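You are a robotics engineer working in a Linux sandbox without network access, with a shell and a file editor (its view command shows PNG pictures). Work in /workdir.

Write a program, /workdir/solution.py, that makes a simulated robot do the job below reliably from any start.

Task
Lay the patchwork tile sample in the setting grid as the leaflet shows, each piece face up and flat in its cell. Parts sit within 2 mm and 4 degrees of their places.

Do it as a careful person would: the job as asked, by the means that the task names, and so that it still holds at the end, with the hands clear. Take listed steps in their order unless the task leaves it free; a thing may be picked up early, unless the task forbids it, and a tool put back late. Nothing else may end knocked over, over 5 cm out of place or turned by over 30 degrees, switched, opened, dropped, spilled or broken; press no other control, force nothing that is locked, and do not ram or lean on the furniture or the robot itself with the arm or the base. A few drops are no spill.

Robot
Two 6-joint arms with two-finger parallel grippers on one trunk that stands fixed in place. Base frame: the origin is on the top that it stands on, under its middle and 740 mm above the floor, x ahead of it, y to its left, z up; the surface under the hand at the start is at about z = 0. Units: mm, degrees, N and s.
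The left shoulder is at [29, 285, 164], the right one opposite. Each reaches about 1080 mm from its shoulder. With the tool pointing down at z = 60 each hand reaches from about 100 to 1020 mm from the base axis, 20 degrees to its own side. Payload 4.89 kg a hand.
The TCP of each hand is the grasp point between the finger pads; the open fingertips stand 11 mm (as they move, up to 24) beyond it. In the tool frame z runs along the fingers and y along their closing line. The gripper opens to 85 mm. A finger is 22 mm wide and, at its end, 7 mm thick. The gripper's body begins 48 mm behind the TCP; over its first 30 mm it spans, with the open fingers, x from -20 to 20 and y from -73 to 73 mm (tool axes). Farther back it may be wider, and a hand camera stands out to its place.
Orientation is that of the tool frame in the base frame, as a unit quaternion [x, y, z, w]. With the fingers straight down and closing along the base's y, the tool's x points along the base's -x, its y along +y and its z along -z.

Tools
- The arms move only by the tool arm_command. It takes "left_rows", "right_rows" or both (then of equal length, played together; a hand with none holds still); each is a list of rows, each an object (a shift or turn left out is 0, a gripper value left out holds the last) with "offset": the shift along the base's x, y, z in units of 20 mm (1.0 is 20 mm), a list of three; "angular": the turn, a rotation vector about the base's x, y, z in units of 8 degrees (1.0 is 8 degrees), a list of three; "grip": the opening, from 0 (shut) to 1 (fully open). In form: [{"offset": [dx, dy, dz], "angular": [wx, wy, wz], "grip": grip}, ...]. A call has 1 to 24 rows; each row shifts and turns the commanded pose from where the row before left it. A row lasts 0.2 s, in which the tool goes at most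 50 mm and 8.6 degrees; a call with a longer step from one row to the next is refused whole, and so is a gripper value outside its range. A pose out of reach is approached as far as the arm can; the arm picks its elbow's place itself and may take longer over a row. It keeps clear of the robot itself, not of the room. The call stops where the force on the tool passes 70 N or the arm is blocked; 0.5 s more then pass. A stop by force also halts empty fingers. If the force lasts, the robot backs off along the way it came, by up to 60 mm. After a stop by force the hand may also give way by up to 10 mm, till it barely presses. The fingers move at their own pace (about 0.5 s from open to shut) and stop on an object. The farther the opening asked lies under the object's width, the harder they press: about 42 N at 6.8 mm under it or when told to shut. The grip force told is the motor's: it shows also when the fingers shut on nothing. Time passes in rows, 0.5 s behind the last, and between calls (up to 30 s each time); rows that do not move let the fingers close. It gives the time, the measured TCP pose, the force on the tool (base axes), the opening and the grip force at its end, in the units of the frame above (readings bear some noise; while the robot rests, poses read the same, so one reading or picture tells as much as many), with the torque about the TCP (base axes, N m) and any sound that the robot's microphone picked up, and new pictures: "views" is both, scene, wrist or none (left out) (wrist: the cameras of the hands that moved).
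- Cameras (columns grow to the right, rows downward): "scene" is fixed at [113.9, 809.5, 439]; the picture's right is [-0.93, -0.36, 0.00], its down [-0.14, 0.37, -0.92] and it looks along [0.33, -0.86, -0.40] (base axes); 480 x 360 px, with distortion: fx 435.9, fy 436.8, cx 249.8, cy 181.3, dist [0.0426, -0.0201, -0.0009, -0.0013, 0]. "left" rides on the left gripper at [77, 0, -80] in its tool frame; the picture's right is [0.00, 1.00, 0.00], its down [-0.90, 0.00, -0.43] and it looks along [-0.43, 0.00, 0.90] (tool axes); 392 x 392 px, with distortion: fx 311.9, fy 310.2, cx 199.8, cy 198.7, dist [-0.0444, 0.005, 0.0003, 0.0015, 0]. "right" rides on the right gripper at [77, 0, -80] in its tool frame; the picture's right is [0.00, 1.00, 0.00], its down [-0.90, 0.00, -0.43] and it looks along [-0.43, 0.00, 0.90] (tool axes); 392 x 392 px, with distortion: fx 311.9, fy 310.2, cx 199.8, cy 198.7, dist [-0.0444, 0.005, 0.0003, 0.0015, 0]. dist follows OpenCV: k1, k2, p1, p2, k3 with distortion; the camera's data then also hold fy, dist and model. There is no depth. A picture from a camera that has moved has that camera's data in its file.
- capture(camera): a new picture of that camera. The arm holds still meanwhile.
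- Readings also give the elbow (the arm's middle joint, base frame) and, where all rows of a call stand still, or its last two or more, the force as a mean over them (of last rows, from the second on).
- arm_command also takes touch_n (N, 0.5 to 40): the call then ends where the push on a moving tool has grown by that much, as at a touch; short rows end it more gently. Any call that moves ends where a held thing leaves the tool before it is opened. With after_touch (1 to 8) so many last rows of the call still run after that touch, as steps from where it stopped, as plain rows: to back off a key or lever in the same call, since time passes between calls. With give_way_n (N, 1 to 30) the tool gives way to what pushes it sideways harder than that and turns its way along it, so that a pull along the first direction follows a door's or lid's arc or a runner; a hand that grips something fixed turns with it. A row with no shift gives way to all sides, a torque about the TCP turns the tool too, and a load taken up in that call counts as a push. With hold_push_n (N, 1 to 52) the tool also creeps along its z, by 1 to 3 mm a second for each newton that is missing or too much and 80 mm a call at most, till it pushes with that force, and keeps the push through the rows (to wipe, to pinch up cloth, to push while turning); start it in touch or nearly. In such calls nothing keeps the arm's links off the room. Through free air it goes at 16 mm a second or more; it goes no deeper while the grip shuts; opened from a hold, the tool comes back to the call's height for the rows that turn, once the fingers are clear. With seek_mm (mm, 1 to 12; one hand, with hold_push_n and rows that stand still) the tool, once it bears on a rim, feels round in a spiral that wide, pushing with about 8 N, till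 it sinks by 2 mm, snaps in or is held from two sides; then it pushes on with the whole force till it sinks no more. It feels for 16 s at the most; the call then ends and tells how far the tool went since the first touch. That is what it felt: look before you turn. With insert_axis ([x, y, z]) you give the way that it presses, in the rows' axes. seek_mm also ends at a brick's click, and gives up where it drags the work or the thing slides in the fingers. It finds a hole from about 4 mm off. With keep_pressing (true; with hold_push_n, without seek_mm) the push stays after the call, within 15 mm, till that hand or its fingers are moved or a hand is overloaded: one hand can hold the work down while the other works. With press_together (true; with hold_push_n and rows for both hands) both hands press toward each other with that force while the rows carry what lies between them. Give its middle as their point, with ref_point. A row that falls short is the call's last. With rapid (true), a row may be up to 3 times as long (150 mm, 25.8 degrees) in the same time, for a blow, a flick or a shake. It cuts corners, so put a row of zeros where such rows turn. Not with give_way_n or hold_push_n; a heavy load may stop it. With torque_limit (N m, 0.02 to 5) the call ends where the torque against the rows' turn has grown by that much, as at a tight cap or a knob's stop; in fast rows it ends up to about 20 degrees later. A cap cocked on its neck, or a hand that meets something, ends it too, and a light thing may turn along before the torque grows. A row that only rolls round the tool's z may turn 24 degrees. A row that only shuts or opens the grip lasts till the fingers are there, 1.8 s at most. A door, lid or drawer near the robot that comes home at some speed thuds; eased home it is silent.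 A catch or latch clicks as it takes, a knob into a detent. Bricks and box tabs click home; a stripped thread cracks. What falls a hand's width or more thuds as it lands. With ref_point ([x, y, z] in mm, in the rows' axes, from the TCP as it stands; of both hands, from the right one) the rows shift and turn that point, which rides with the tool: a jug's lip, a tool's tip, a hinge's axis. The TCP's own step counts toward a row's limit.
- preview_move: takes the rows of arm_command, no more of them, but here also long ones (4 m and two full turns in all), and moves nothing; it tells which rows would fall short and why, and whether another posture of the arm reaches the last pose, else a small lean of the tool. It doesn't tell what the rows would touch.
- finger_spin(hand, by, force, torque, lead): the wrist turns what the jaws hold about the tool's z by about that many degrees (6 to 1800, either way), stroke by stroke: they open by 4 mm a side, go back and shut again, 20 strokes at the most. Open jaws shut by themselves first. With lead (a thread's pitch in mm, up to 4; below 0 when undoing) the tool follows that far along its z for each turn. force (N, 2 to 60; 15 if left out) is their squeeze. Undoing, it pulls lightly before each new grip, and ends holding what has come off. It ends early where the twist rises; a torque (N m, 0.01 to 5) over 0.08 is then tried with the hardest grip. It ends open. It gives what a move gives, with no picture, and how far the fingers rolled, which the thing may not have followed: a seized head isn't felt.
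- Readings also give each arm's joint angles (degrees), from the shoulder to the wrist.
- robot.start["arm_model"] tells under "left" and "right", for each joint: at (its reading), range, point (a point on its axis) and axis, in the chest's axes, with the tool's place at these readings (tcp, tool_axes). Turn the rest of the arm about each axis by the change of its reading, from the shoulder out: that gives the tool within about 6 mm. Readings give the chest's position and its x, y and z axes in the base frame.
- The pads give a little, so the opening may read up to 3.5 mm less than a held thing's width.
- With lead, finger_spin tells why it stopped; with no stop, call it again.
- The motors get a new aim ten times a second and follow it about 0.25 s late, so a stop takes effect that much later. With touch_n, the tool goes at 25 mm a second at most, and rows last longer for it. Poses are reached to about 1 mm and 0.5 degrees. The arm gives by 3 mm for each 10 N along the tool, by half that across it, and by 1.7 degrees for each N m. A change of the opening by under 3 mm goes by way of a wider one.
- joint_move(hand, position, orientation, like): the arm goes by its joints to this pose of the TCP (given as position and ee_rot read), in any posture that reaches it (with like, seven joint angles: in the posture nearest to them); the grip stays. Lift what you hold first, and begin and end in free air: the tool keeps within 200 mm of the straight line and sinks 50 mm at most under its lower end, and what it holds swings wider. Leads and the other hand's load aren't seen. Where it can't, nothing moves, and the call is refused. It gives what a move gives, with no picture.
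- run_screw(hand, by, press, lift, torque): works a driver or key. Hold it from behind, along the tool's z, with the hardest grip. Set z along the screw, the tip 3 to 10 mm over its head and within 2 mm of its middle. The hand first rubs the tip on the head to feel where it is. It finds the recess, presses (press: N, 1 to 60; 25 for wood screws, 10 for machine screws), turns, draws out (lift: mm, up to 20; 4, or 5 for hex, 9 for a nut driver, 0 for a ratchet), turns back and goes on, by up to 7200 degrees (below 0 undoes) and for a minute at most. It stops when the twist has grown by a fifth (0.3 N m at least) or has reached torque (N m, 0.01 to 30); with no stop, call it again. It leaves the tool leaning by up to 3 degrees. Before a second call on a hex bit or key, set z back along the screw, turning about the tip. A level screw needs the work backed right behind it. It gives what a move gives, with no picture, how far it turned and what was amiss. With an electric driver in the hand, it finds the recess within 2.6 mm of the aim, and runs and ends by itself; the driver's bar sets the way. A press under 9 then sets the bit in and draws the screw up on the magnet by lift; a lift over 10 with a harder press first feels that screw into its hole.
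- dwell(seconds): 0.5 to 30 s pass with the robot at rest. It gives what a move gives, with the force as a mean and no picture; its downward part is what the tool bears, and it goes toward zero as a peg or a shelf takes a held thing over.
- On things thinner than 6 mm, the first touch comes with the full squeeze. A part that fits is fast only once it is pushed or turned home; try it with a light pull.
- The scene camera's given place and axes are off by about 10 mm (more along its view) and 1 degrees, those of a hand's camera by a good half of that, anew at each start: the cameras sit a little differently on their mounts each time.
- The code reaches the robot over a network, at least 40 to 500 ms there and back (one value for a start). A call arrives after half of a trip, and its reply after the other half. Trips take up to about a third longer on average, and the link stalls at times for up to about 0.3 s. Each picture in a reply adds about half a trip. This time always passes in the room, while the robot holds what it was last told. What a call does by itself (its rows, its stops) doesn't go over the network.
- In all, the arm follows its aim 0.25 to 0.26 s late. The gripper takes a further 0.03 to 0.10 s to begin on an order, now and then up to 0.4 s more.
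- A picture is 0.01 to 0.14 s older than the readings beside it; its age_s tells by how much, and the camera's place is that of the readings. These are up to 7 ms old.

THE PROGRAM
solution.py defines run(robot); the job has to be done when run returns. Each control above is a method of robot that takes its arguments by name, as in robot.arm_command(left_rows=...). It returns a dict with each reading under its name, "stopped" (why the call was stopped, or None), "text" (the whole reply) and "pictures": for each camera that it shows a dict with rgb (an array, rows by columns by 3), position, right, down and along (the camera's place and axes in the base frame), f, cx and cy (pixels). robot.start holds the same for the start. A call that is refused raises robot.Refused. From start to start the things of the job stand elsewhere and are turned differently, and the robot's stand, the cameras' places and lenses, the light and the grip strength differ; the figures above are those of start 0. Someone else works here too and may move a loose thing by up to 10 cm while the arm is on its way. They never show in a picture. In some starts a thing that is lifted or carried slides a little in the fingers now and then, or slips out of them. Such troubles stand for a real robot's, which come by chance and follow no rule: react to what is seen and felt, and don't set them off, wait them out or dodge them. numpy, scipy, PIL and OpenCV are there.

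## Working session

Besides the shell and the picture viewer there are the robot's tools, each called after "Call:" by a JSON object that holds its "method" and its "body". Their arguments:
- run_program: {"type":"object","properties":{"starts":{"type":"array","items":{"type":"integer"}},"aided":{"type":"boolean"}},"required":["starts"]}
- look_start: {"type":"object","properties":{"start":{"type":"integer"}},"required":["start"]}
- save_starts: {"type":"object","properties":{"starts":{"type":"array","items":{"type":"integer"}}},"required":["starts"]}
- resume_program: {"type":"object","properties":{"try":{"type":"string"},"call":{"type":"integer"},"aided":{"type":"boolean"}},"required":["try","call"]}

Start 0 reads:
clock: 0.0
left_position: [533.0, 174.7, 246.8]
left_ee_rot: [0.0, 1.0, 0.0, 0.0]
left_wrist_force: [0.0, -0.6, -0.1]
left_moment: [0.03, 0.04, 0.02]
left_grip_width: 85.5
left_grip_force: 0.0
left_joint angles: [12.8, 4.9, 0.0, 99.6, 104.5, 90.0, 12.8]
left_elbow: [92.5, 404.4, 587.0]
right_position: [607.8, -404.1, 251.3]
right_ee_rot: [0.0, 1.0, 0.0, 0.0]
right_wrist_force: [-0.2, 0.2, -0.1]
right_moment: [0.03, 0.0, 0.0]
right_grip_width: 85.1
right_grip_force: 0.1
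right_joint angles: [-12.5, 6.8, 0.0, 96.8, 103.7, 90.0, -12.5]
right_elbow: [111.6, -423.8, 586.5]
chest position: [-0.1, 0.1, 164.0]
chest axes: [[1.0, 0.0, 0.0], [0.0, 1.0, 0.0], [0.0, 0.0, 1.0]]
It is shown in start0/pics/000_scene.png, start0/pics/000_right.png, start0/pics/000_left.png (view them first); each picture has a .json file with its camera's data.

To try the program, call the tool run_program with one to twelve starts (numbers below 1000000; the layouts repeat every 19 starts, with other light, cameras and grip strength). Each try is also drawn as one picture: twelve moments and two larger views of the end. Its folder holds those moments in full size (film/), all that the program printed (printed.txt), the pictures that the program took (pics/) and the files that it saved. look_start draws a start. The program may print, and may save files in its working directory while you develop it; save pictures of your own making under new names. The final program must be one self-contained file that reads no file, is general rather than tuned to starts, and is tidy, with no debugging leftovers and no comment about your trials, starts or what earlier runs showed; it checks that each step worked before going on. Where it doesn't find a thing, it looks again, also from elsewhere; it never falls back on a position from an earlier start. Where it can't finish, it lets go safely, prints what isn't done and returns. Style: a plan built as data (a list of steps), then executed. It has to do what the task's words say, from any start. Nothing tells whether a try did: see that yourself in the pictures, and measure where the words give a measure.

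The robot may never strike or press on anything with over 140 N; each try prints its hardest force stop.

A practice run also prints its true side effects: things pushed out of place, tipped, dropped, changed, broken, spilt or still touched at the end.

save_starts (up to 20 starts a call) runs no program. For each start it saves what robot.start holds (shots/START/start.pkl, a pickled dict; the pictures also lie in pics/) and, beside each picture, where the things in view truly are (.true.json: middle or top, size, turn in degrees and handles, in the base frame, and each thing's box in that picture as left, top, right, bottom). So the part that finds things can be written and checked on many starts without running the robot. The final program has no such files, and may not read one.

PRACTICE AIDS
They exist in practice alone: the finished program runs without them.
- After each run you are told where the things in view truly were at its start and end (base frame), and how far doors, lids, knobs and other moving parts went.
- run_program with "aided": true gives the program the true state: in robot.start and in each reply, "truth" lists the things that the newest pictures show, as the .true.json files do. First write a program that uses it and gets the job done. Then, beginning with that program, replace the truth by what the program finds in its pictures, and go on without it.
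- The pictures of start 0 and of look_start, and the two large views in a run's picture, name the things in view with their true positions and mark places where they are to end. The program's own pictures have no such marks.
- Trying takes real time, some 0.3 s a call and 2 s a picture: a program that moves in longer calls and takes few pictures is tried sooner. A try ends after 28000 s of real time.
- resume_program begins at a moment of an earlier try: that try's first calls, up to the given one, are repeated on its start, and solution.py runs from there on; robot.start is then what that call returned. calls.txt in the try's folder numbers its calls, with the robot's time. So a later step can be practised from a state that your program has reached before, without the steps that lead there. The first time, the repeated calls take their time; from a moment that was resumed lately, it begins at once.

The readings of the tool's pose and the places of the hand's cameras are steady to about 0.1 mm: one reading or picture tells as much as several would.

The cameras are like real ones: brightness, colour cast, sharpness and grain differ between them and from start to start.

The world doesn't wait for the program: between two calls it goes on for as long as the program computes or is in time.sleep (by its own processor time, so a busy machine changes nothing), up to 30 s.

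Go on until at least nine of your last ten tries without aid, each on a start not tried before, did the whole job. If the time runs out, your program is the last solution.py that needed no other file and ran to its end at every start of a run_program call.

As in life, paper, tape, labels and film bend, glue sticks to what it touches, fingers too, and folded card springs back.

```bash
cd /workdir; ls -laR . | head -50; cat start0/pics/*.json; nproc; free -g
```

```text
.:
total 16
drwxr-xr-x  4 agent agent 4096 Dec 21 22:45 .
drwxr-xr-x 22 root  root  4096 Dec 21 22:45 ..
drwxr-xr-x  2 agent agent 4096 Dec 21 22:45 pics
drwxr-xr-x  3 agent agent 4096 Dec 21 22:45 start0

./pics:
total 8
drwxr-xr-x 2 agent agent 4096 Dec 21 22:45 .
drwxr-xr-x 4 agent agent 4096 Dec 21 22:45 ..

./start0:
total 12
drwxr-xr-x 3 agent agent 4096 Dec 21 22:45 .
drwxr-xr-x 4 agent agent 4096 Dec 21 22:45 ..
drwxr-xr-x 2 agent agent 4096 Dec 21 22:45 pics

./start0/pics:
total 628
drwxr-xr-x 2 agent agent   4096 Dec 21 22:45 .
drwxr-xr-x 3 agent agent   4096 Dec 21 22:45 ..
-rw-r--r-- 1 agent agent    263 Jan  1  1970 000_left.json
-rw-r--r-- 1 agent agent 197001 Jan  1  1970 000_left.png
-rw-r--r-- 1 agent agent    270 Jan  1  1970 000_right.json
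-rw-r--r-- 1 agent agent 145905 Jan  1  1970 000_right.png
-rw-r--r-- 1 agent agent    276 Jan  1  1970 000_scene.json
-rw-r--r-- 1 agent agent 271122 Jan  1  1970 000_scene.png
{"position": [455.0, 174.3, 328.0], "right": [-0.0005, 1.0, -0.0], "down": [0.9029, 0.0005, 0.43], "along": [0.43, 0.0002, -0.9029], "f": 311.9, "cx": 199.8, "cy": 198.7, "fy": 310.2, "dist": [-0.0444, 0.005, 0.0003, 0.0015, 0], "model": "radial", "age_s": 0.114}{"position": [530.7, -403.5, 331.4], "right": [-0.0007, 1.0, 0.0004], "down": [0.9029, 0.0005, 0.4299], "along": [0.4299, 0.0006, -0.9029], "f": 311.9, "cx": 199.8, "cy": 198.7, "fy": 310.2, "dist": [-0.0444, 0.005, 0.0003, 0.0015, 0], "model": "radial", "age_s": 0.134}{"position": [113.9, 809.5, 439.0], "right": [-0.9335, -0.3585, 0.0], "down": [-0.1435, 0.3737, -0.9164], "along": [0.3285, -0.8555, -0.4003], "f": 435.9, "cx": 249.8, "cy": 181.3, "fy": 436.8, "dist": [0.0426, -0.0201, -0.0009, -0.0013, 0], "model": "radial", "age_s": 0.121}2
               total        used        free      shared  buff/cache   available
Mem:               3           0           3           0           0           3
Swap:              0           0           0
```

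View /workdir/start0/pics/000_scene.png

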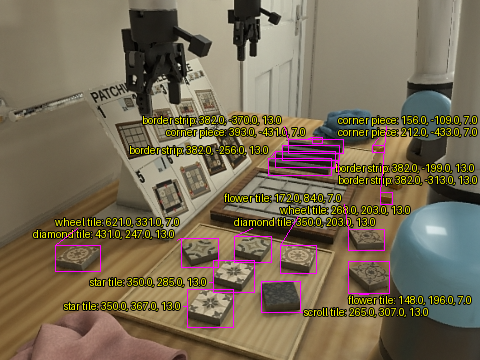

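View /workdir/start0/pics/000_left.png

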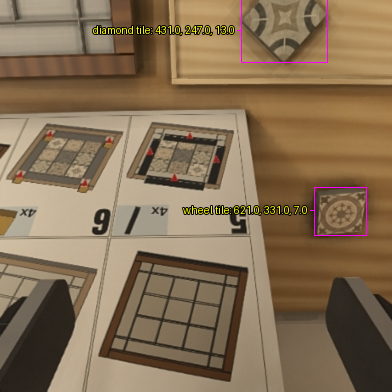

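View /workdir/start0/pics/000_right.png

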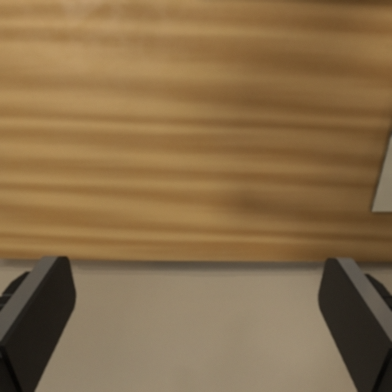

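Call:
{"method": "save_starts", "body": {"starts": [0,1,2,3,4,5,6,7,8,9,10,11,12,13,14,15,16,17,18]}}

```text
shots/0: start.pkl, pics/000_scene.true.json, pics/000_right.true.json, pics/000_left.true.json
shots/1: start.pkl, pics/000_scene.true.json, pics/000_right.true.json, pics/000_left.true.json
shots/2: start.pkl, pics/000_scene.true.json, pics/000_right.true.json, pics/000_left.true.json
shots/3: start.pkl, pics/000_scene.true.json, pics/000_right.true.json, pics/000_left.true.json
shots/4: start.pkl, pics/000_scene.true.json, pics/000_right.true.json, pics/000_left.true.json
shots/5: start.pkl, pics/000_scene.true.json, pics/000_right.true.json, pics/000_left.true.json
shots/6: start.pkl, pics/000_scene.true.json, pics/000_right.true.json, pics/000_left.true.json
shots/7: start.pkl, pics/000_scene.true.json, pics/000_right.true.json, pics/000_left.true.json
shots/8: start.pkl, pics/000_scene.true.json, pics/000_right.true.json, pics/000_left.true.json
shots/9: start.pkl, pics/000_scene.true.json, pics/000_right.true.json, pics/000_left.true.json
shots/10: start.pkl, pics/000_scene.true.json, pics/000_right.true.json, pics/000_left.true.json
shots/11: start.pkl, pics/000_scene.true.json, pics/000_right.true.json, pics/000_left.true.json
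shots/12: start.pkl, pics/000_scene.true.json, pics/000_right.true.json, pics/000_left.true.json
shots/13: start.pkl, pics/000_scene.true.json, pics/000_right.true.json, pics/000_left.true.json
shots/14: start.pkl, pics/000_scene.true.json, pics/000_right.true.json, pics/000_left.true.json
shots/15: start.pkl, pics/000_scene.true.json, pics/000_right.true.json, pics/000_left.true.json
shots/16: start.pkl, pics/000_scene.true.json, pics/000_right.true.json, pics/000_left.true.json
shots/17: start.pkl, pics/000_scene.true.json, pics/000_right.true.json, pics/000_left.true.json
shots/18: start.pkl, pics/000_scene.true.json, pics/000_right.true.json, pics/000_left.true.json
```

Call:
{"method": "look_start", "body": {"start": 1}}

```text
clock: 0.0
left_position: [557.7, 302.4, 287.1]
left_ee_rot: [0.0, 1.0, 0.0, 0.0]
left_wrist_force: [-0.1, -0.4, 0.0]
left_moment: [0.0, 0.0, -0.03]
left_grip_width: 85.4
left_grip_force: 0.0
left_joint angles: [-1.9, 0.8, 0.0, 98.0, 98.8, 90.0, -1.9]
left_elbow: [65.6, 411.0, 589.4]
right_position: [597.4, -198.2, 242.6]
right_ee_rot: [0.0, 1.0, 0.0, 0.0]
right_wrist_force: [0.5, -0.2, 0.1]
right_moment: [0.06, 0.0, 0.03]
right_grip_width: 85.2
right_grip_force: 0.0
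right_joint angles: [9.1, 11.6, 0.0, 92.5, 104.1, 90.0, 9.1]
right_elbow: [142.8, -398.6, 579.1]
chest position: [-0.2, 0.0, 164.0]
chest axes: [[1.0, 0.0, 0.0], [0.0, 1.0, 0.0], [0.0, 0.0, 1.0]]
pictures: runs/002_start1/pics/000_scene.png, runs/002_start1/pics/000_right.png, runs/002_start1/pics/000_left.png
```

```bash
cd /workdir; ls shots/0 shots/0/pics; for f in shots/0/pics/*.true.json; do echo $f; cat $f; echo; done; python3 -c "
import pickle
d=pickle.load(open('shots/0/start.pkl','rb'))
for k,v in d.items():
    if k!='pictures': print(k, v)
for k,v in d['pictures'].items(): print(k,{a:(b if a!='rgb' else b.shape) for a,b in v.items()})
"; python3 -c "import cv2,scipy,numpy,sys;print(cv2.__version__,scipy.__version__,numpy.__version__,sys.version)"; pip list 2>/dev/null
```

```text
shots/0:
pics
start.pkl

shots/0/pics:
000_left.json
000_left.png
000_left.true.json
000_right.json
000_right.png
000_right.true.json
000_scene.json
000_scene.png
000_scene.true.json
shots/0/pics/000_left.true.json
{"time_s": 0.0, "things": [{"name": "star tile", "centre": [350.0, 285.0, 13.0], "size": [50.0, 50.0, 14.0], "yaw": -92.0, "tilt": 0, "foot_top_z": [6.0, 20.0]}, {"name": "flower tile", "centre": [148.0, 196.0, 7.0], "size": [50.0, 50.0, 14.0], "yaw": -132.0, "tilt": 0, "foot_top_z": [0.0, 14.0]}, {"name": "diamond tile", "centre": [431.0, 247.0, 13.0], "size": [50.0, 50.0, 14.0], "yaw": 49.0, "tilt": 0, "foot_top_z": [6.0, 20.0], "box": [241, -4, 327, 62]}, {"name": "diamond tile", "centre": [350.0, 203.0, 13.0], "size": [50.0, 50.0, 14.0], "yaw": -92.0, "tilt": 0, "foot_top_z": [6.0, 20.0]}, {"name": "scroll tile", "centre": [265.0, 307.0, 13.0], "size": [50.0, 50.0, 14.0], "yaw": -151.0, "tilt": 0, "foot_top_z": [6.0, 20.0]}, {"name": "wheel tile", "centre": [268.0, 203.0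, 13.0], "size": [50.0, 50.0, 14.0], "yaw": -88.0, "tilt": 0, "foot_top_z": [6.0, 20.0]}, {"name": "flower tile", "centre": [172.0, 84.0, 7.0], "size": [50.0, 50.0, 14.0], "yaw": -153.0, "tilt": 0, "foot_top_z": [0.0, 14.0]}, {"name": "wheel tile", "centre": [621.0, 331.0, 7.0], "size": [50.0, 50.0, 14.0], "yaw": -84.0, "tilt": 0, "foot_top_z": [0.0, 14.0], "box": [314, 187, 366, 235]}, {"name": "star tile", "centre": [350.0, 367.0, 13.0], "size": [50.0, 50.0, 14.0], "yaw": -88.0, "tilt": 0, "foot_top_z": [6.0, 20.0]}, {"name": "border strip", "centre": [382.0, -199.0, 13.0], "size": [24.0, 158.0, 14.0], "yaw": -90.0, "tilt": 0, "foot_top_z": [6.0, 20.0]}, {"name": "corner piece", "centre": [212.0, -433.0, 7.0], "size": [24.0, 24.0, 14.0], "yaw": -32.0, "tilt": 0, "foot_top_z": [0.0, 14.0]}, {"name": "border strip", "centre": [382.0, -256.0, 13.0], "size": [24.0, 158.0, 14.0], "yaw": -90.0, "tilt": 0, "foot_top_z": [6.0, 20.0]}, {"name": "corner piece", "centre": [393.0, -431.0, 7.0], "size": [24.0, 24.0, 14.0], "yaw": 175.0, "tilt": 0, "foot_top_z": [0.0, 14.0]}, {"name": "border strip", "centre": [382.0, -313.0, 13.0], "size": [24.0, 158.0, 14.0], "yaw": -90.0, "tilt": 0, "foot_top_z": [6.0, 20.0]}, {"name": "corner piece", "centre": [156.0, -109.0, 7.0], "size": [24.0, 24.0, 14.0], "yaw": -1.0, "tilt": 0, "foot_top_z": [0.0, 14.0]}, {"name": "border strip", "centre": [382.0, -370.0, 13.0], "size": [24.0, 158.0, 14.0], "yaw": -90.0, "tilt": 0, "foot_top_z": [6.0, 20.0]}]}
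shots/0/pics/000_right.true.json
{"time_s": 0.0, "things": [{"name": "star tile", "centre": [350.0, 285.0, 13.0], "size": [50.0, 50.0, 14.0], "yaw": -92.0, "tilt": 0, "foot_top_z": [6.0, 20.0]}, {"name": "flower tile", "centre": [148.0, 196.0, 7.0], "size": [50.0, 50.0, 14.0], "yaw": -132.0, "tilt": 0, "foot_top_z": [0.0, 14.0]}, {"name": "diamond tile", "centre": [431.0, 247.0, 13.0], "size": [50.0, 50.0, 14.0], "yaw": 49.0, "tilt": 0, "foot_top_z": [6.0, 20.0]}, {"name": "diamond tile", "centre": [350.0, 203.0, 13.0], "size": [50.0, 50.0, 14.0], "yaw": -92.0, "tilt": 0, "foot_top_z": [6.0, 20.0]}, {"name": "scroll tile", "centre": [265.0, 307.0, 13.0], "size": [50.0, 50.0, 14.0], "yaw": -151.0, "tilt": 0, "foot_top_z": [6.0, 20.0]}, {"name": "wheel tile", "centre": [268.0, 203.0, 13.0], "size": [50.0, 50.0, 14.0], "yaw": -88.0, "tilt": 0, "foot_top_z": [6.0, 20.0]}, {"name": "flower tile", "centre": [172.0, 84.0, 7.0], "size": [50.0, 50.0, 14.0], "yaw": -153.0, "tilt": 0, "foot_top_z": [0.0, 14.0]}, {"name": "wheel tile", "centre": [621.0, 331.0, 7.0], "size": [50.0, 50.0, 14.0], "yaw": -84.0, "tilt": 0, "foot_top_z": [0.0, 14.0]}, {"name": "star tile", "centre": [350.0, 367.0, 13.0], "size": [50.0, 50.0, 14.0], "yaw": -88.0, "tilt": 0, "foot_top_z": [6.0, 20.0]}, {"name": "border strip", "centre": [382.0, -199.0, 13.0], "size": [24.0, 158.0, 14.0], "yaw": -90.0, "tilt": 0, "foot_top_z": [6.0, 20.0]}, {"name": "corner piece", "centre": [212.0, -433.0, 7.0], "size": [24.0, 24.0, 14.0], "yaw": -32.0, "tilt": 0, "foot_top_z": [0.0, 14.0]}, {"name": "border strip", "centre": [382.0, -256.0, 13.0], "size": [24.0, 158.0, 14.0], "yaw": -90.0, "tilt": 0, "foot_top_z": [6.0, 20.0]}, {"name": "corner piece", "centre": [393.0, -431.0, 7.0], "size": [24.0, 24.0, 14.0], "yaw": 175.0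, "tilt": 0, "foot_top_z": [0.0, 14.0]}, {"name": "border strip", "centre": [382.0, -313.0, 13.0], "size": [24.0, 158.0, 14.0], "yaw": -90.0, "tilt": 0, "foot_top_z": [6.0, 20.0]}, {"name": "corner piece", "centre": [156.0, -109.0, 7.0], "size": [24.0, 24.0, 14.0], "yaw": -1.0, "tilt": 0, "foot_top_z": [0.0, 14.0]}, {"name": "border strip", "centre": [382.0, -370.0, 13.0], "size": [24.0, 158.0, 14.0], "yaw": -90.0, "tilt": 0, "foot_top_z": [6.0, 20.0]}]}
shots/0/pics/000_scene.true.json
{"time_s": 0.0, "things": [{"name": "star tile", "centre": [350.0, 285.0, 13.0], "size": [50.0, 50.0, 14.0], "yaw": -92.0, "tilt": 0, "foot_top_z": [6.0, 20.0], "box": [213, 260, 254, 292]}, {"name": "flower tile", "centre": [148.0, 196.0, 7.0], "size": [50.0, 50.0, 14.0], "yaw": -132.0, "tilt": 0, "foot_top_z": [0.0, 14.0], "box": [348, 261, 389, 293]}, {"name": "diamond tile", "centre": [431.0, 247.0, 13.0], "size": [50.0, 50.0, 14.0], "yaw": 49.0, "tilt": 0, "foot_top_z": [6.0, 20.0], "box": [181, 238, 218, 267]}, {"name": "diamond tile", "centre": [350.0, 203.0, 13.0], "size": [50.0, 50.0, 14.0], "yaw": -92.0, "tilt": 0, "foot_top_z": [6.0, 20.0], "box": [234, 236, 271, 262]}, {"name": "scroll tile", "centre": [265.0, 307.0, 13.0], "size": [50.0, 50.0, 14.0], "yaw": -151.0, "tilt": 0, "foot_top_z": [6.0, 20.0], "box": [261, 281, 300, 312]}, {"name": "wheel tile", "centre": [268.0, 203.0, 13.0], "size": [50.0, 50.0, 14.0], "yaw": -88.0, "tilt": 0, "foot_top_z": [6.0, 20.0], "box": [280, 245, 316, 273]}, {"name": "flower tile", "centre": [172.0, 84.0, 7.0], "size": [50.0, 50.0, 14.0], "yaw": -153.0, "tilt": 0, "foot_top_z": [0.0, 14.0], "box": [348, 229, 384, 250]}, {"name": "wheel tile", "centre": [621.0, 331.0, 7.0], "size": [50.0, 50.0, 14.0], "yaw": -84.0, "tilt": 0, "foot_top_z": [0.0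, 14.0], "box": [55, 245, 100, 271]}, {"name": "star tile", "centre": [350.0, 367.0, 13.0], "size": [50.0, 50.0, 14.0], "yaw": -88.0, "tilt": 0, "foot_top_z": [6.0, 20.0], "box": [187, 289, 233, 327]}, {"name": "border strip", "centre": [382.0, -199.0, 13.0], "size": [24.0, 158.0, 14.0], "yaw": -90.0, "tilt": 0, "foot_top_z": [6.0, 20.0], "box": [268, 158, 331, 175]}, {"name": "corner piece", "centre": [212.0, -433.0, 7.0], "size": [24.0, 24.0, 14.0], "yaw": -32.0, "tilt": 0, "foot_top_z": [0.0, 14.0], "box": [372, 145, 384, 152]}, {"name": "border strip", "centre": [382.0, -256.0, 13.0], "size": [24.0, 158.0, 14.0], "yaw": -90.0, "tilt": 0, "foot_top_z": [6.0, 20.0], "box": [275, 151, 335, 167]}, {"name": "corner piece", "centre": [393.0, -431.0, 7.0], "size": [24.0, 24.0, 14.0], "yaw": 175.0, "tilt": 0, "foot_top_z": [0.0, 14.0], "box": [312, 137, 322, 143]}, {"name": "border strip", "centre": [382.0, -313.0, 13.0], "size": [24.0, 158.0, 14.0], "yaw": -90.0, "tilt": 0, "foot_top_z": [6.0, 20.0], "box": [282, 145, 339, 160]}, {"name": "corner piece", "centre": [156.0, -109.0, 7.0], "size": [24.0, 24.0, 14.0], "yaw": -1.0, "tilt": 0, "foot_top_z": [0.0, 14.0], "box": [380, 192, 392, 204]}, {"name": "border strip", "centre": [382.0, -370.0, 13.0], "size": [24.0, 158.0, 14.0], "yaw": -90.0, "tilt": 0, "foot_top_z": [6.0, 20.0], "box": [288, 139, 343, 153]}]}
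stopped None
text clock: 0.0
left_position: [533.0, 174.7, 246.8]
left_ee_rot: [0.0, 1.0, 0.0, 0.0]
left_wrist_force: [0.0, -0.6, -0.1]
left_moment: [0.03, 0.04, 0.02]
left_grip_width: 85.5
left_grip_force: 0.0
left_joint angles: [12.8, 4.9, 0.0, 99.6, 104.5, 90.0, 12.8]
left_elbow: [92.5, 404.4, 587.0]
right_position: [607.8, -404.1, 251.3]
right_ee_rot: [0.0, 1.0, 0.0, 0.0]
right_wrist_force: [-0.2, 0.2, -0.1]
right_moment: [0.03, 0.0, 0.0]
right_grip_width: 85.1
right_grip_force: 0.1
right_joint angles: [-12.5, 6.8, 0.0, 96.8, 103.7, 90.0, -12.5]
right_elbow: [111.6, -423.8, 586.5]
chest position: [-0.1, 0.1, 164.0]
chest axes: [[1.0, 0.0, 0.0], [0.0, 1.0, 0.0], [0.0, 0.0, 1.0]]
clock 0.0
left_position [533.0, 174.7, 246.8]
left_ee_rot [0.0, 1.0, 0.0, 0.0]
left_wrist_force [0.0, -0.6, -0.1]
left_moment [0.03, 0.04, 0.02]
left_grip_width 85.5
left_grip_force 0.0
left_joint angles [12.8, 4.9, 0.0, 99.6, 104.5, 90.0, 12.8]
left_elbow [92.5, 404.4, 587.0]
right_position [607.8, -404.1, 251.3]
right_ee_rot [0.0, 1.0, 0.0, 0.0]
right_wrist_force [-0.2, 0.2, -0.1]
right_moment [0.03, 0.0, 0.0]
right_grip_width 85.1
right_grip_force 0.1
right_joint angles [-12.5, 6.8, 0.0, 96.8, 103.7, 90.0, -12.5]
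right_elbow [111.6, -423.8, 586.5]
chest position [-0.1, 0.1, 164.0]
chest axes [[1.0, 0.0, 0.0], [0.0, 1.0, 0.0], [0.0, 0.0, 1.0]]
arm_model {'left': {'at': [12.83, 4.9, 0.0, 99.63, 104.54, 89.99, 12.83], 'range': [[-170.0, 170.0], [-95.0, 112.0], [0.0, 0.0], [2.0, 164.0], [-66.0, 273.0], [-170.0, 170.0], [-175.0, 175.0]], 'point': [[60.0, 420.0, 0.0], [29.3, 285.4, 0.0], [29.3, 285.4, 0.0], [93.8, 405.1, 423.5], [463.8, 320.8, 325.1], [435.6, 197.0, 325.1], [533.1, 174.8, 225.1]], 'axis': [[0.0, 0.0, -1.0], [0.2221, 0.975, 0.0], [0.0, 0.0, 0.0], [0.2221, 0.975, 0.0], [-0.2221, -0.975, 0.0], [0.975, -0.2221, 0.0001], [0.0, 0.0001, 1.0]], 'slides': [False, False, False, False, False, False, False], 'tcp': [533.1, 174.8, 83.1], 'tool_axes': [[-1.0, 0.0001, 0.0], [0.0001, 1.0, -0.0001], [0.0, -0.0001, -1.0]]}, 'right': {'at': [-12.48, 6.84, 0.0, 96.82, 103.66, 90.0, -12.48], 'range': [[-170.0, 170.0], [-95.0, 112.0], [0.0, 0.0], [2.0, 164.0], [-66.0, 273.0], [-170.0, 170.0], [-175.0, 175.0]], 'point': [[60.0, -420.0, 0.0], [89.8, -285.3, 0.0], [89.8, -285.3, 0.0], [110.9, -424.1, 422.0], [482.8, -506.4, 329.4], [510.3, -382.4, 329.4], [607.9, -404.1, 229.4]], 'axis': [[0.0, 0.0, 1.0], [0.2162, 0.9764, 0.0], [0.0, 0.0, 0.0], [0.2162, 0.9764, 0.0], [-0.2162, -0.9764, 0.0], [-0.9764, 0.2162, 0.0], [0.0, 0.0, -1.0]], 'slides': [False, False, False, False, False, False, False], 'tcp': [607.9, -404.0, 87.4], 'tool_axes': [[-1.0, 0.0, 0.0], [0.0, 1.0, 0.0], [0.0, 0.0, -1.0]]}}
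scene {'position': array([113.9, 809.5, 439. ]), 'right': array([-0.9335, -0.3585,  0.    ]), 'down': array([-0.1435,  0.3737, -0.9164]), 'along': array([ 0.3285, -0.8555, -0.4003]), 'f': 435.9, 'cx': 249.8, 'cy': 181.3, 'fy': 436.8, 'dist': array([ 0.0426, -0.0201, -0.0009, -0.0013,  0.    ]), 'model': 'radial', 'age_s': 0.121, 'rgb': (360, 480, 3)}
right {'position': array([ 530.7, -403.5,  331.4]), 'right': array([-7.e-04,  1.e+00,  4.e-04]), 'down': array([9.029e-01, 5.000e-04, 4.299e-01]), 'along': array([ 4.299e-01,  6.000e-04, -9.029e-01]), 'f': 311.9, 'cx': 199.8, 'cy': 198.7, 'fy': 310.2, 'dist': array([-0.0444,  0.005 ,  0.0003,  0.0015,  0.    ]), 'model': 'radial', 'age_s': 0.134, 'rgb': (392, 392, 3)}
left {'position': array([455. , 174.3, 328. ]), 'right': array([-5.e-04,  1.e+00, -0.e+00]), 'down': array([9.029e-01, 5.000e-04, 4.300e-01]), 'along': array([ 4.300e-01,  2.000e-04, -9.029e-01]), 'f': 311.9, 'cx': 199.8, 'cy': 198.7, 'fy': 310.2, 'dist': array([-0.0444,  0.005 ,  0.0003,  0.0015,  0.    ]), 'model': 'radial', 'age_s': 0.114, 'rgb': (392, 392, 3)}
4.12.0 1.16.1 2.3.5 3.13.15 (main, Aug  5 2026, 12:25:43) [GCC 15.3.0]
```

```bash
cd /workdir; mkdir -p tmp; python3 -c "
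import pickle,numpy as np,cv2
ims=[]
for s in range(19):
    d=pickle.load(open(f'shots/{s}/start.pkl','rb'))
    im=d['pictures']['scene']['rgb'].copy()
    cv2.putText(im,str(s),(5,20),0,0.7,(255,255,0),2)
    ims.append(im)
    p=d['pictures']['scene']
    print(s,im.shape,p['position'],p['along'],p['f'],d['pictures']['left']['rgb'].shape,d['pictures']['left']['f'],d['left_position'],d['right_position'])
ims.append(ims[0]*0)
for k in range(0,20,6):
    g=ims[k:k+6]
    while len(g)<6:g.append(ims[0]*0)
    cv2.imwrite(f'tmp/sc{k//6}.png',np.vstack([np.hstack(g[:3]),np.hstack(g[3:])])[:,:,::-1])
"
```

```text
0 (360, 480, 3) [113.9 809.5 439. ] [ 0.3285 -0.8555 -0.4003] 435.9 (392, 392, 3) 311.9 [533.0, 174.7, 246.8] [607.8, -404.1, 251.3]
1 (360, 480, 3) [ 106.5 -866.1  499.2] [ 0.1309  0.8978 -0.4206] 384.9 (392, 392, 3) 311.9 [557.7, 302.4, 287.1] [597.4, -198.2, 242.6]
2 (360, 480, 3) [ -28.4  -44.6 1116.2] [ 0.3059  0.0617 -0.9501] 320.6 (392, 392, 3) 311.9 [626.7, 431.4, 304.2] [530.7, -181.9, 322.1]
3 (360, 480, 3) [-86.9 754.9 523.6] [ 0.3755 -0.8061 -0.4574] 443.7 (392, 392, 3) 311.9 [383.7, 60.9, 349.8] [623.6, -347.8, 258.4]
4 (360, 480, 3) [  68.1  230.9 1139.7] [ 0.2212 -0.277  -0.935 ] 337.5 (392, 392, 3) 311.9 [512.3, 228.9, 327.9] [681.5, -345.6, 264.6]
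5 (360, 480, 3) [  25.3 -798.6  525.8] [ 0.3574  0.8186 -0.4496] 488.5 (392, 392, 3) 311.9 [647.3, 395.6, 254.0] [549.5, -113.2, 278.0]
6 (360, 480, 3) [  26.2   47.3 1119.4] [ 0.1727  0.016  -0.9848] 309.5 (392, 392, 3) 311.9 [491.7, 270.2, 288.5] [612.6, -236.7, 317.8]
7 (360, 480, 3) [-94.2 -20.8 829.9] [ 0.4224 -0.133  -0.8966] 230.6 (392, 392, 3) 311.9 [472.4, -47.3, 297.5] [301.5, -774.2, 329.0]
8 (360, 480, 3) [  28.   -56.7 1006. ] [ 0.3892  0.0237 -0.9208] 445.0 (392, 392, 3) 311.9 [668.6, 194.1, 251.5] [542.0, -308.8, 305.2]
9 (360, 480, 3) [ -29.1    1.6 1139.1] [ 0.23    0.0077 -0.9732] 365.6 (392, 392, 3) 311.9 [539.6, 320.7, 301.8] [462.6, -107.0, 312.3]
10 (360, 480, 3) [169.1 651.8 509.2] [ 0.0913 -0.8618 -0.4989] 354.6 (392, 392, 3) 311.9 [561.1, 4.9, 308.9] [309.3, -739.7, 329.7]
11 (360, 480, 3) [  46.5 -713.4  480.6] [ 0.3223  0.8451 -0.4265] 450.3 (392, 392, 3) 311.9 [458.9, 387.3, 299.6] [388.5, -1.2, 340.8]
12 (360, 480, 3) [  49.8  247.3 1063.2] [ 0.2071 -0.2615 -0.9427] 387.3 (392, 392, 3) 311.9 [535.4, 349.7, 347.5] [540.1, -151.5, 324.0]
13 (360, 480, 3) [-99.6 -20.8 825.9] [ 0.3674 -0.1262 -0.9215] 253.1 (392, 392, 3) 311.9 [474.4, -16.8, 253.6] [314.0, -786.8, 258.1]
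14 (360, 480, 3) [  82.3 -857.2  384.6] [ 0.2895  0.9077 -0.3038] 488.5 (392, 392, 3) 311.9 [544.1, 360.8, 309.6] [382.4, -66.7, 349.0]
15 (360, 480, 3) [ -17.8  -84.3 1072.7] [ 0.2586  0.049  -0.9647] 369.0 (392, 392, 3) 311.9 [549.7, 112.5, 260.1] [527.4, -305.1, 293.2]
16 (360, 480, 3) [  42.2 -382.7 1176.7] [ 0.1842  0.2753 -0.9435] 420.1 (392, 392, 3) 311.9 [560.6, -21.9, 330.5] [324.7, -726.0, 247.1]
17 (360, 480, 3) [ -20.5  322.7 1120.8] [ 0.3428 -0.2477 -0.9061] 419.7 (392, 392, 3) 311.9 [499.0, 324.8, 308.5] [586.1, -148.8, 325.6]
18 (360, 480, 3) [  55.7  -25.7 1065.4] [ 0.2402  0.0124 -0.9707] 410.0 (392, 392, 3) 311.9 [528.3, 189.3, 331.6] [487.2, -277.8, 317.9]
```

View /workdir/tmp/sc0.png

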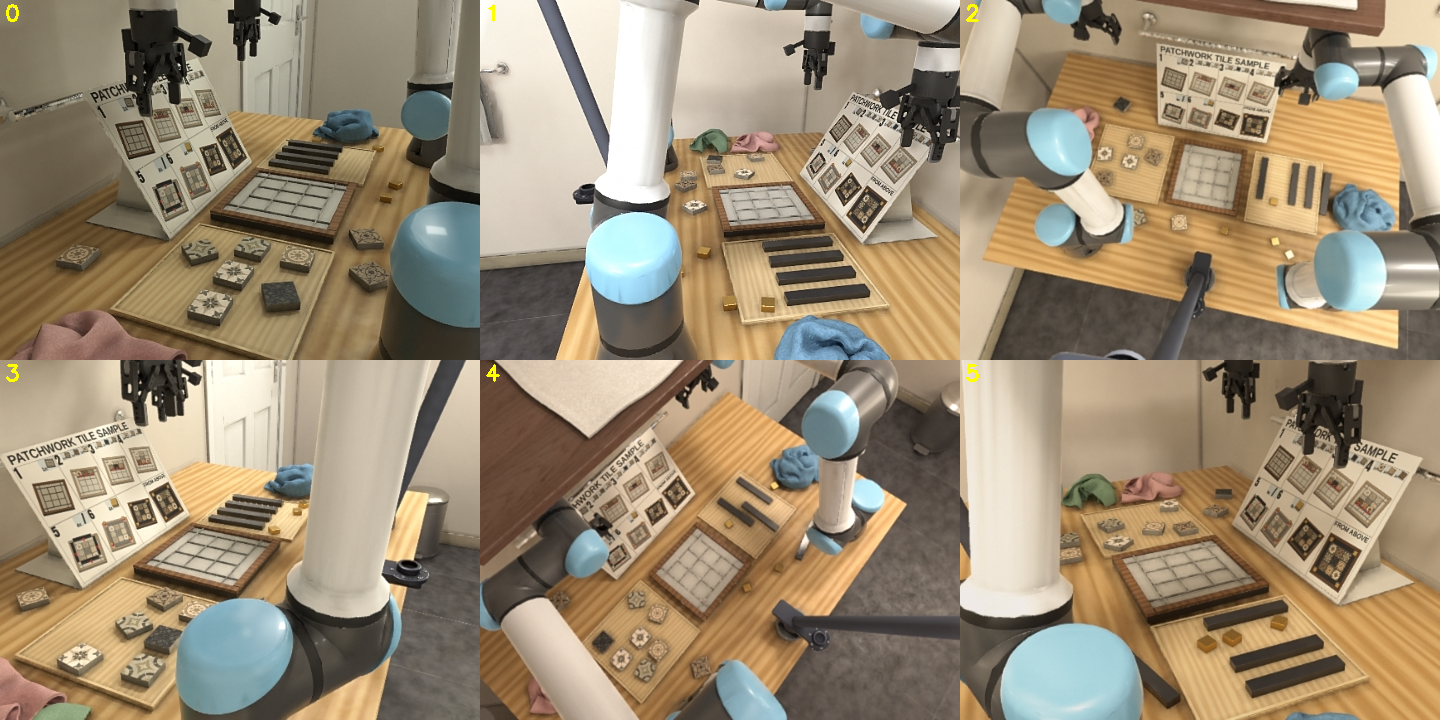

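View /workdir/tmp/sc1.png

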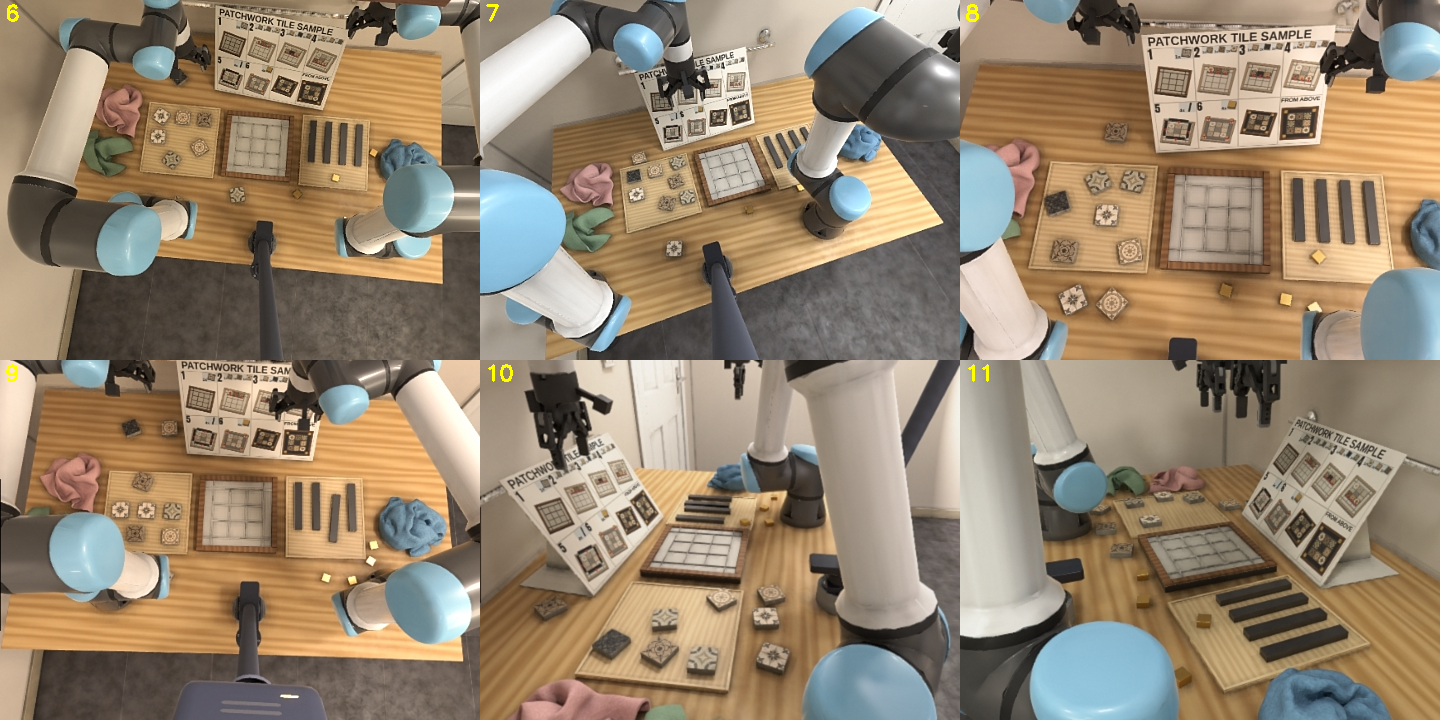

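View /workdir/tmp/sc2.png

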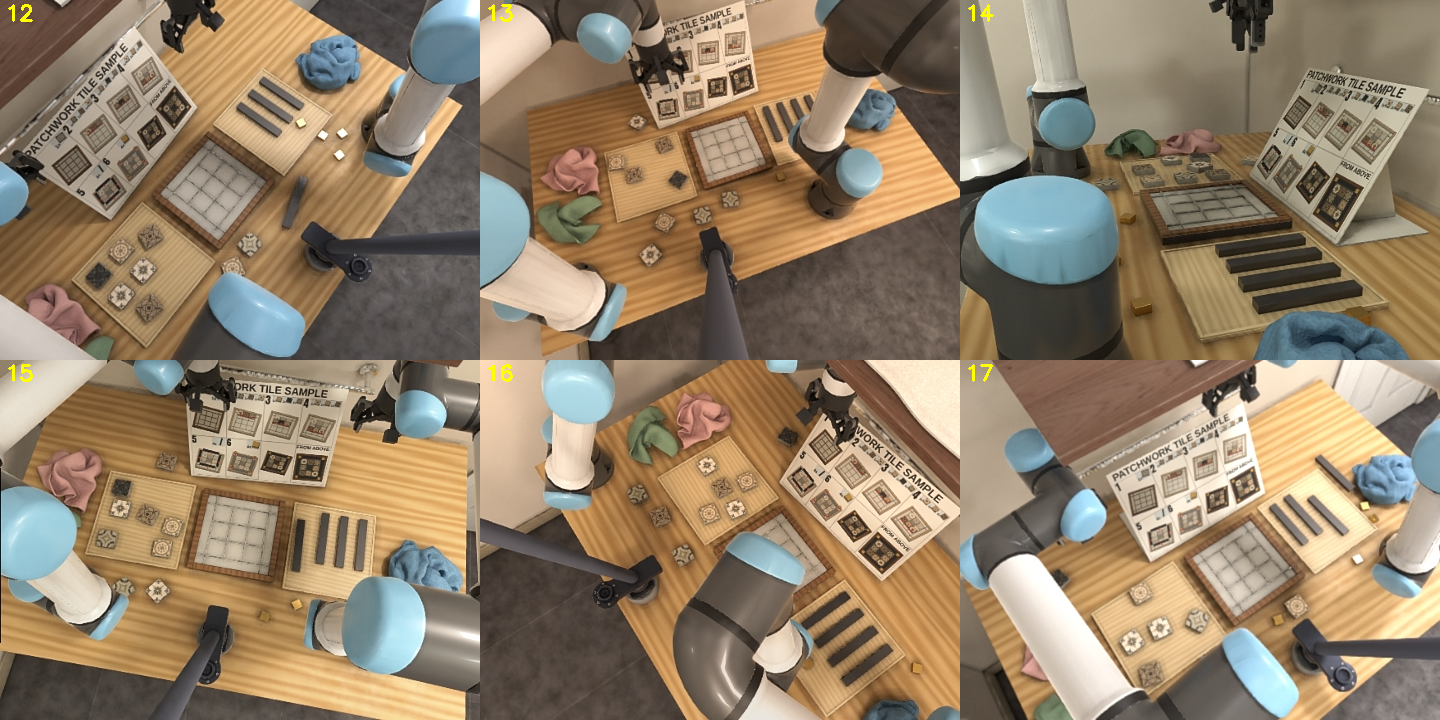

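```bash
cd /workdir; python3 -c "
import json,pickle
for s in range(19):
    th={}
    for c in ['scene','left','right']:
        for t in json.load(open(f'shots/{s}/pics/000_{c}.true.json'))['things']:
            th[(t['name'],tuple(t['centre']))]=t
    print('start',s,len(th))
    print('   '+'; '.join(f\"{t['name'].split()[0]} {t['centre'][0]:.0f},{t['centre'][1]:.0f},{t['foot_top_z'][0]:.0f} y{t['yaw']:.0f}\"+(f' tilt{t[\"tilt\"]}' if t['tilt'] else '') for t in sorted(th.values(),key=lambda t:t['name'])))
    d=pickle.load(open(f'shots/{s}/start.pkl','rb'))
    print('   ',d['chest position'],d['arm_model']['left']['point'][0],d['arm_model']['right']['point'][0], set(tuple(t['size']) for t in th.values()))
"
```

```text
start 0 16
   border 382,-199,6 y-90; border 382,-256,6 y-90; border 382,-313,6 y-90; border 382,-370,6 y-90; corner 212,-433,0 y-32; corner 393,-431,0 y175; corner 156,-109,0 y-1; diamond 431,247,6 y49; diamond 350,203,6 y-92; flower 148,196,0 y-132; flower 172,84,0 y-153; scroll 265,307,6 y-151; star 350,285,6 y-92; star 350,367,6 y-88; wheel 268,203,6 y-88; wheel 621,331,0 y-84
    [-0.1, 0.1, 164.0] [60.0, 420.0, 0.0] [60.0, -420.0, 0.0] {(24.0, 158.0, 14.0), (50.0, 50.0, 14.0), (24.0, 24.0, 14.0)}
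start 1 16
   border 382,-150,6 y-90; border 382,-207,6 y-90; border 382,-264,6 y-90; border 382,-321,6 y-90; corner 171,-143,0 y154; corner 113,-200,0 y174; corner 268,-330,6 y-105; diamond 628,353,0 y-13; diamond 662,458,0 y154; flower 256,325,6 y-85; flower 149,223,0 y-142; scroll 264,418,6 y-17; star 167,77,0 y32; star 342,270,6 y-37; wheel 164,301,0 y-91; wheel 412,417,6 y10
    [-0.2, 0.0, 164.0] [60.0, 420.0, 0.0] [60.0, -420.0, 0.0] {(24.0, 158.0, 14.0), (50.0, 50.0, 14.0), (24.0, 24.0, 14.0)}
start 2 16
   border 382,-149,6 y-90; border 369,-377,0 y-93; border 382,-263,6 y-90; border 382,-320,6 y-90; corner 169,-50,0 y174; corner 166,-225,0 y-69; corner 133,-277,0 y-53; corner 302,-201,6 y-94; diamond 155,255,0 y122; flower 386,255,6 y-17; flower 269,407,6 y-77; scroll 578,433,0 y158; star 350,335,6 y-92; star 362,434,6 y103; wheel 167,109,0 y106; wheel 432,335,6 y-90
    [0.1, 0.0, 163.9] [60.0, 420.0, 0.0] [60.0, -420.0, 0.0] {(24.0, 158.0, 14.0), (50.0, 50.0, 14.0), (24.0, 24.0, 14.0)}
start 3 16
   border 378,-249,6 y-87; border 381,-306,6 y-87; border 384,-363,6 y-87; border 387,-420,6 y-87; corner 251,-387,6 y116; corner 266,-244,6 y-133; corner 250,-444,6 y-30; diamond 268,317,6 y-88; diamond 352,230,6 y-118; flower 348,139,6 y-105; flower 174,87,0 y-49; scroll 280,242,6 y92; star 374,339,6 y-97 tilt3; tile 625,-45,0 y-91; wheel 268,153,6 y-88; wheel 589,237,0 y-122
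    [-0.1, 0.1, 163.7] [60.0, 420.0, 0.0] [60.0, -420.0, 0.0] {(420.0, 193.0, 265.0), (24.0, 158.0, 14.0), (50.0, 50.0, 14.0), (24.0, 24.0, 14.0)}
start 4 16
   border 129,-276,0 y14; border 392,-201,6 y-89; border 312,-245,6 y-91; border 393,-315,6 y-89; corner 142,-131,0 y19; corner 347,-381,0 y-108; corner 186,-6,0 y60; diamond 270,394,6 y11; diamond 444,257,6 y-130; flower 643,419,0 y-96; flower 143,281,0 y58; scroll 432,417,6 y-90; star 350,335,6 y-92; star 350,417,6 y-88; wheel 280,326,6 y-3; wheel 360,246,6 y-160
    [-0.1, 0.2, 164.2] [60.0, 420.0, 0.0] [60.0, -420.0, 0.0] {(24.0, 158.0, 14.0), (50.0, 50.0, 14.0), (24.0, 24.0, 14.0)}
start 5 16
   border 390,-143,6 y-93; border 178,-206,0 y16; border 385,-257,6 y-93; border 382,-314,6 y-93; corner 430,-189,6 y127; corner 292,-189,6 y-74; corner 337,-192,6 y20; diamond 269,352,6 y-164; diamond 157,323,0 y86; flower 432,253,6 y-90; flower 555,338,0 y-64; scroll 633,449,0 y152; star 259,242,6 y-52; star 447,414,6 y161; wheel 146,239,0 y176; wheel 361,288,6 y61
    [-0.2, 0.0, 164.1] [60.0, 420.0, 0.0] [60.0, -420.0, 0.0] {(24.0, 158.0, 14.0), (50.0, 50.0, 14.0), (24.0, 24.0, 14.0)}
start 6 16
   border 386,-154,6 y-90; border 386,-211,6 y-90; border 386,-268,6 y-90; border 386,-325,6 y-90; corner 184,-112,0 y-131; corner 363,-381,0 y-118; corner 255,-247,6 y166; diamond 267,357,6 y150; diamond 162,104,0 y13; flower 432,253,6 y-90; flower 107,310,0 y69; scroll 594,372,0 y136; star 429,416,6 y-29; star 350,417,6 y-88; wheel 323,260,6 y126; wheel 432,335,6 y-90
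    [0.1, 0.1, 164.0] [60.0, 420.0, 0.0] [60.0, -420.0, 0.0] {(24.0, 158.0, 14.0), (50.0, 50.0, 14.0), (24.0, 24.0, 14.0)}
start 7 16
   border 382,-349,6 y-90; border 382,-406,6 y-90; border 382,-463,6 y-90; border 382,-520,6 y-90; corner 169,-170,0 y85; corner 198,-390,0 y-89; diamond 445,43,6 y105; diamond 285,38,6 y177; flower 364,65,6 y99; flower 283,115,6 y153; scroll 432,217,6 y-90; star 114,122,0 y-17; star 350,217,6 y-88; tile 637,-115,0 y-86; wheel 514,189,0 y-86; wheel 432,135,6 y-90
    [0.1, -0.2, 163.9] [60.0, 420.0, 0.0] [60.0, -420.0, 0.0] {(420.0, 193.0, 265.0), (24.0, 158.0, 14.0), (50.0, 50.0, 14.0), (24.0, 24.0, 14.0)}
start 8 16
   border 382,-249,6 y-90; border 382,-306,6 y-90; border 382,-363,6 y-90; border 382,-420,6 y-90; corner 170,-214,0 y-100; corner 268,-290,6 y-47; corner 184,-81,0 y163; diamond 433,240,6 y-58; diamond 437,155,6 y-101; flower 575,216,0 y-2; flower 256,292,6 y-2; scroll 372,329,6 y-67; star 346,207,6 y-89; star 149,256,0 y-60; wheel 145,169,0 y143; wheel 261,142,6 y-165
    [0.1, -0.1, 163.9] [60.0, 420.0, 0.0] [60.0, -420.0, 0.0] {(24.0, 158.0, 14.0), (50.0, 50.0, 14.0), (24.0, 24.0, 14.0)}
start 9 16
   border 332,-150,6 y-90; border 332,-207,6 y-90; border 294,-265,6 y84; border 332,-321,6 y-90; corner 97,-315,0 y-73; corner 102,-234,0 y70; corner 159,-374,0 y148; diamond 91,269,0 y64; diamond 300,253,6 y-92; flower 397,356,6 y161; flower 224,363,6 y-87; scroll 590,414,0 y-154; star 300,335,6 y-92; star 300,417,6 y-88; wheel 218,253,6 y-88; wheel 594,285,0 y96
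    [-0.1, -0.1, 164.0] [60.0, 420.0, 0.0] [60.0, -420.0, 0.0] {(24.0, 158.0, 14.0), (50.0, 50.0, 14.0), (24.0, 24.0, 14.0)}
start 10 16
   border 386,-340,6 y-90; border 376,-412,6 y89; border 385,-454,6 y-90; border 385,-511,6 y-90; corner 187,-465,0 y-123; corner 167,-358,0 y23; corner 243,-340,6 y37; diamond 268,217,6 y-88; diamond 366,123,6 y13; flower 623,112,0 y-126; flower 351,207,6 y66; scroll 447,200,6 y-113; star 161,86,0 y-170; star 142,190,0 y-106; wheel 152,6,0 y-65; wheel 260,45,6 y42
    [0.0, -0.1, 164.2] [60.0, 420.0, 0.0] [60.0, -420.0, 0.0] {(24.0, 158.0, 14.0), (50.0, 50.0, 14.0), (24.0, 24.0, 14.0)}
start 11 16
   border 386,-53,6 y-87; border 389,-109,6 y-87; border 392,-166,6 y-87; border 395,-223,6 y-87; corner 197,99,0 y83; corner 182,-223,0 y-70; corner 260,-109,6 y-27; diamond 268,517,6 y-88; diamond 445,494,6 y101; flower 165,370,0 y-10; flower 178,230,0 y73; scroll 605,394,0 y-97; star 364,538,6 y-91; star 280,365,6 y-89; wheel 166,513,0 y48; wheel 533,421,0 y2
    [-0.1, 0.1, 163.9] [60.0, 420.0, 0.0] [60.0, -420.0, 0.0] {(24.0, 158.0, 14.0), (50.0, 50.0, 14.0), (24.0, 24.0, 14.0)}
start 12 16
   border 144,-67,0 y-163; border 382,-206,6 y-90; border 382,-263,6 y-90; border 382,-320,6 y-90; corner 158,-324,0 y-15; corner 274,-274,6 y-115; corner 199,-284,0 y-179; corner 125,-261,0 y167; diamond 171,107,0 y-5; flower 397,258,6 y-107; flower 273,395,6 y-9; scroll 432,417,6 y-90; star 350,335,6 y-92; star 350,417,6 y-88; wheel 166,187,0 y154; wheel 432,335,6 y-90
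    [0.0, 0.0, 163.9] [60.0, 420.0, 0.0] [60.0, -420.0, 0.0] {(24.0, 158.0, 14.0), (50.0, 50.0, 14.0), (24.0, 24.0, 14.0)}
start 13 16Traceback (most recent call last):
  File "<string>", line 9, in <module>
    print('   '+'; '.join(f"{t['name'].split()[0]} {t['centre'][0]:.0f},{t['centre'][1]:.0f},{t['foot_top_z'][0]:.0f} y{t['yaw']:.0f}"+(f' tilt{t["tilt"]}' if t['tilt'] else '') for t in sorted(th.values(),key=lambda t:t['name'])))
                ~~~~~~~~~^^^^^^^^^^^^^^^^^^^^^^^^^^^^^^^^^^^^^^^^^^^^^^^^^^^^^^^^^^^^^^^^^^^^^^^^^^^^^^^^^^^^^^^^^^^^^^^^^^^^^^^^^^^^^^^^^^^^^^^^^^^^^^^^^^^^^^^^^^^^^^^^^^^^^^^^^^^^^^^^^^^^^^^^^^^^^^^^^^^^^^^^^^^^^^^^^^^^^^^^^^^^^
  File "<string>", line 9, in <genexpr>
    print('   '+'; '.join(f"{t['name'].split()[0]} {t['centre'][0]:.0f},{t['centre'][1]:.0f},{t['foot_top_z'][0]:.0f} y{t['yaw']:.0f}"+(f' tilt{t["tilt"]}' if t['tilt'] else '') for t in sorted(th.values(),key=lambda t:t['name'])))
                                                                                              ~^^^^^^^^^^^^^^
KeyError: 'foot_top_z'
```

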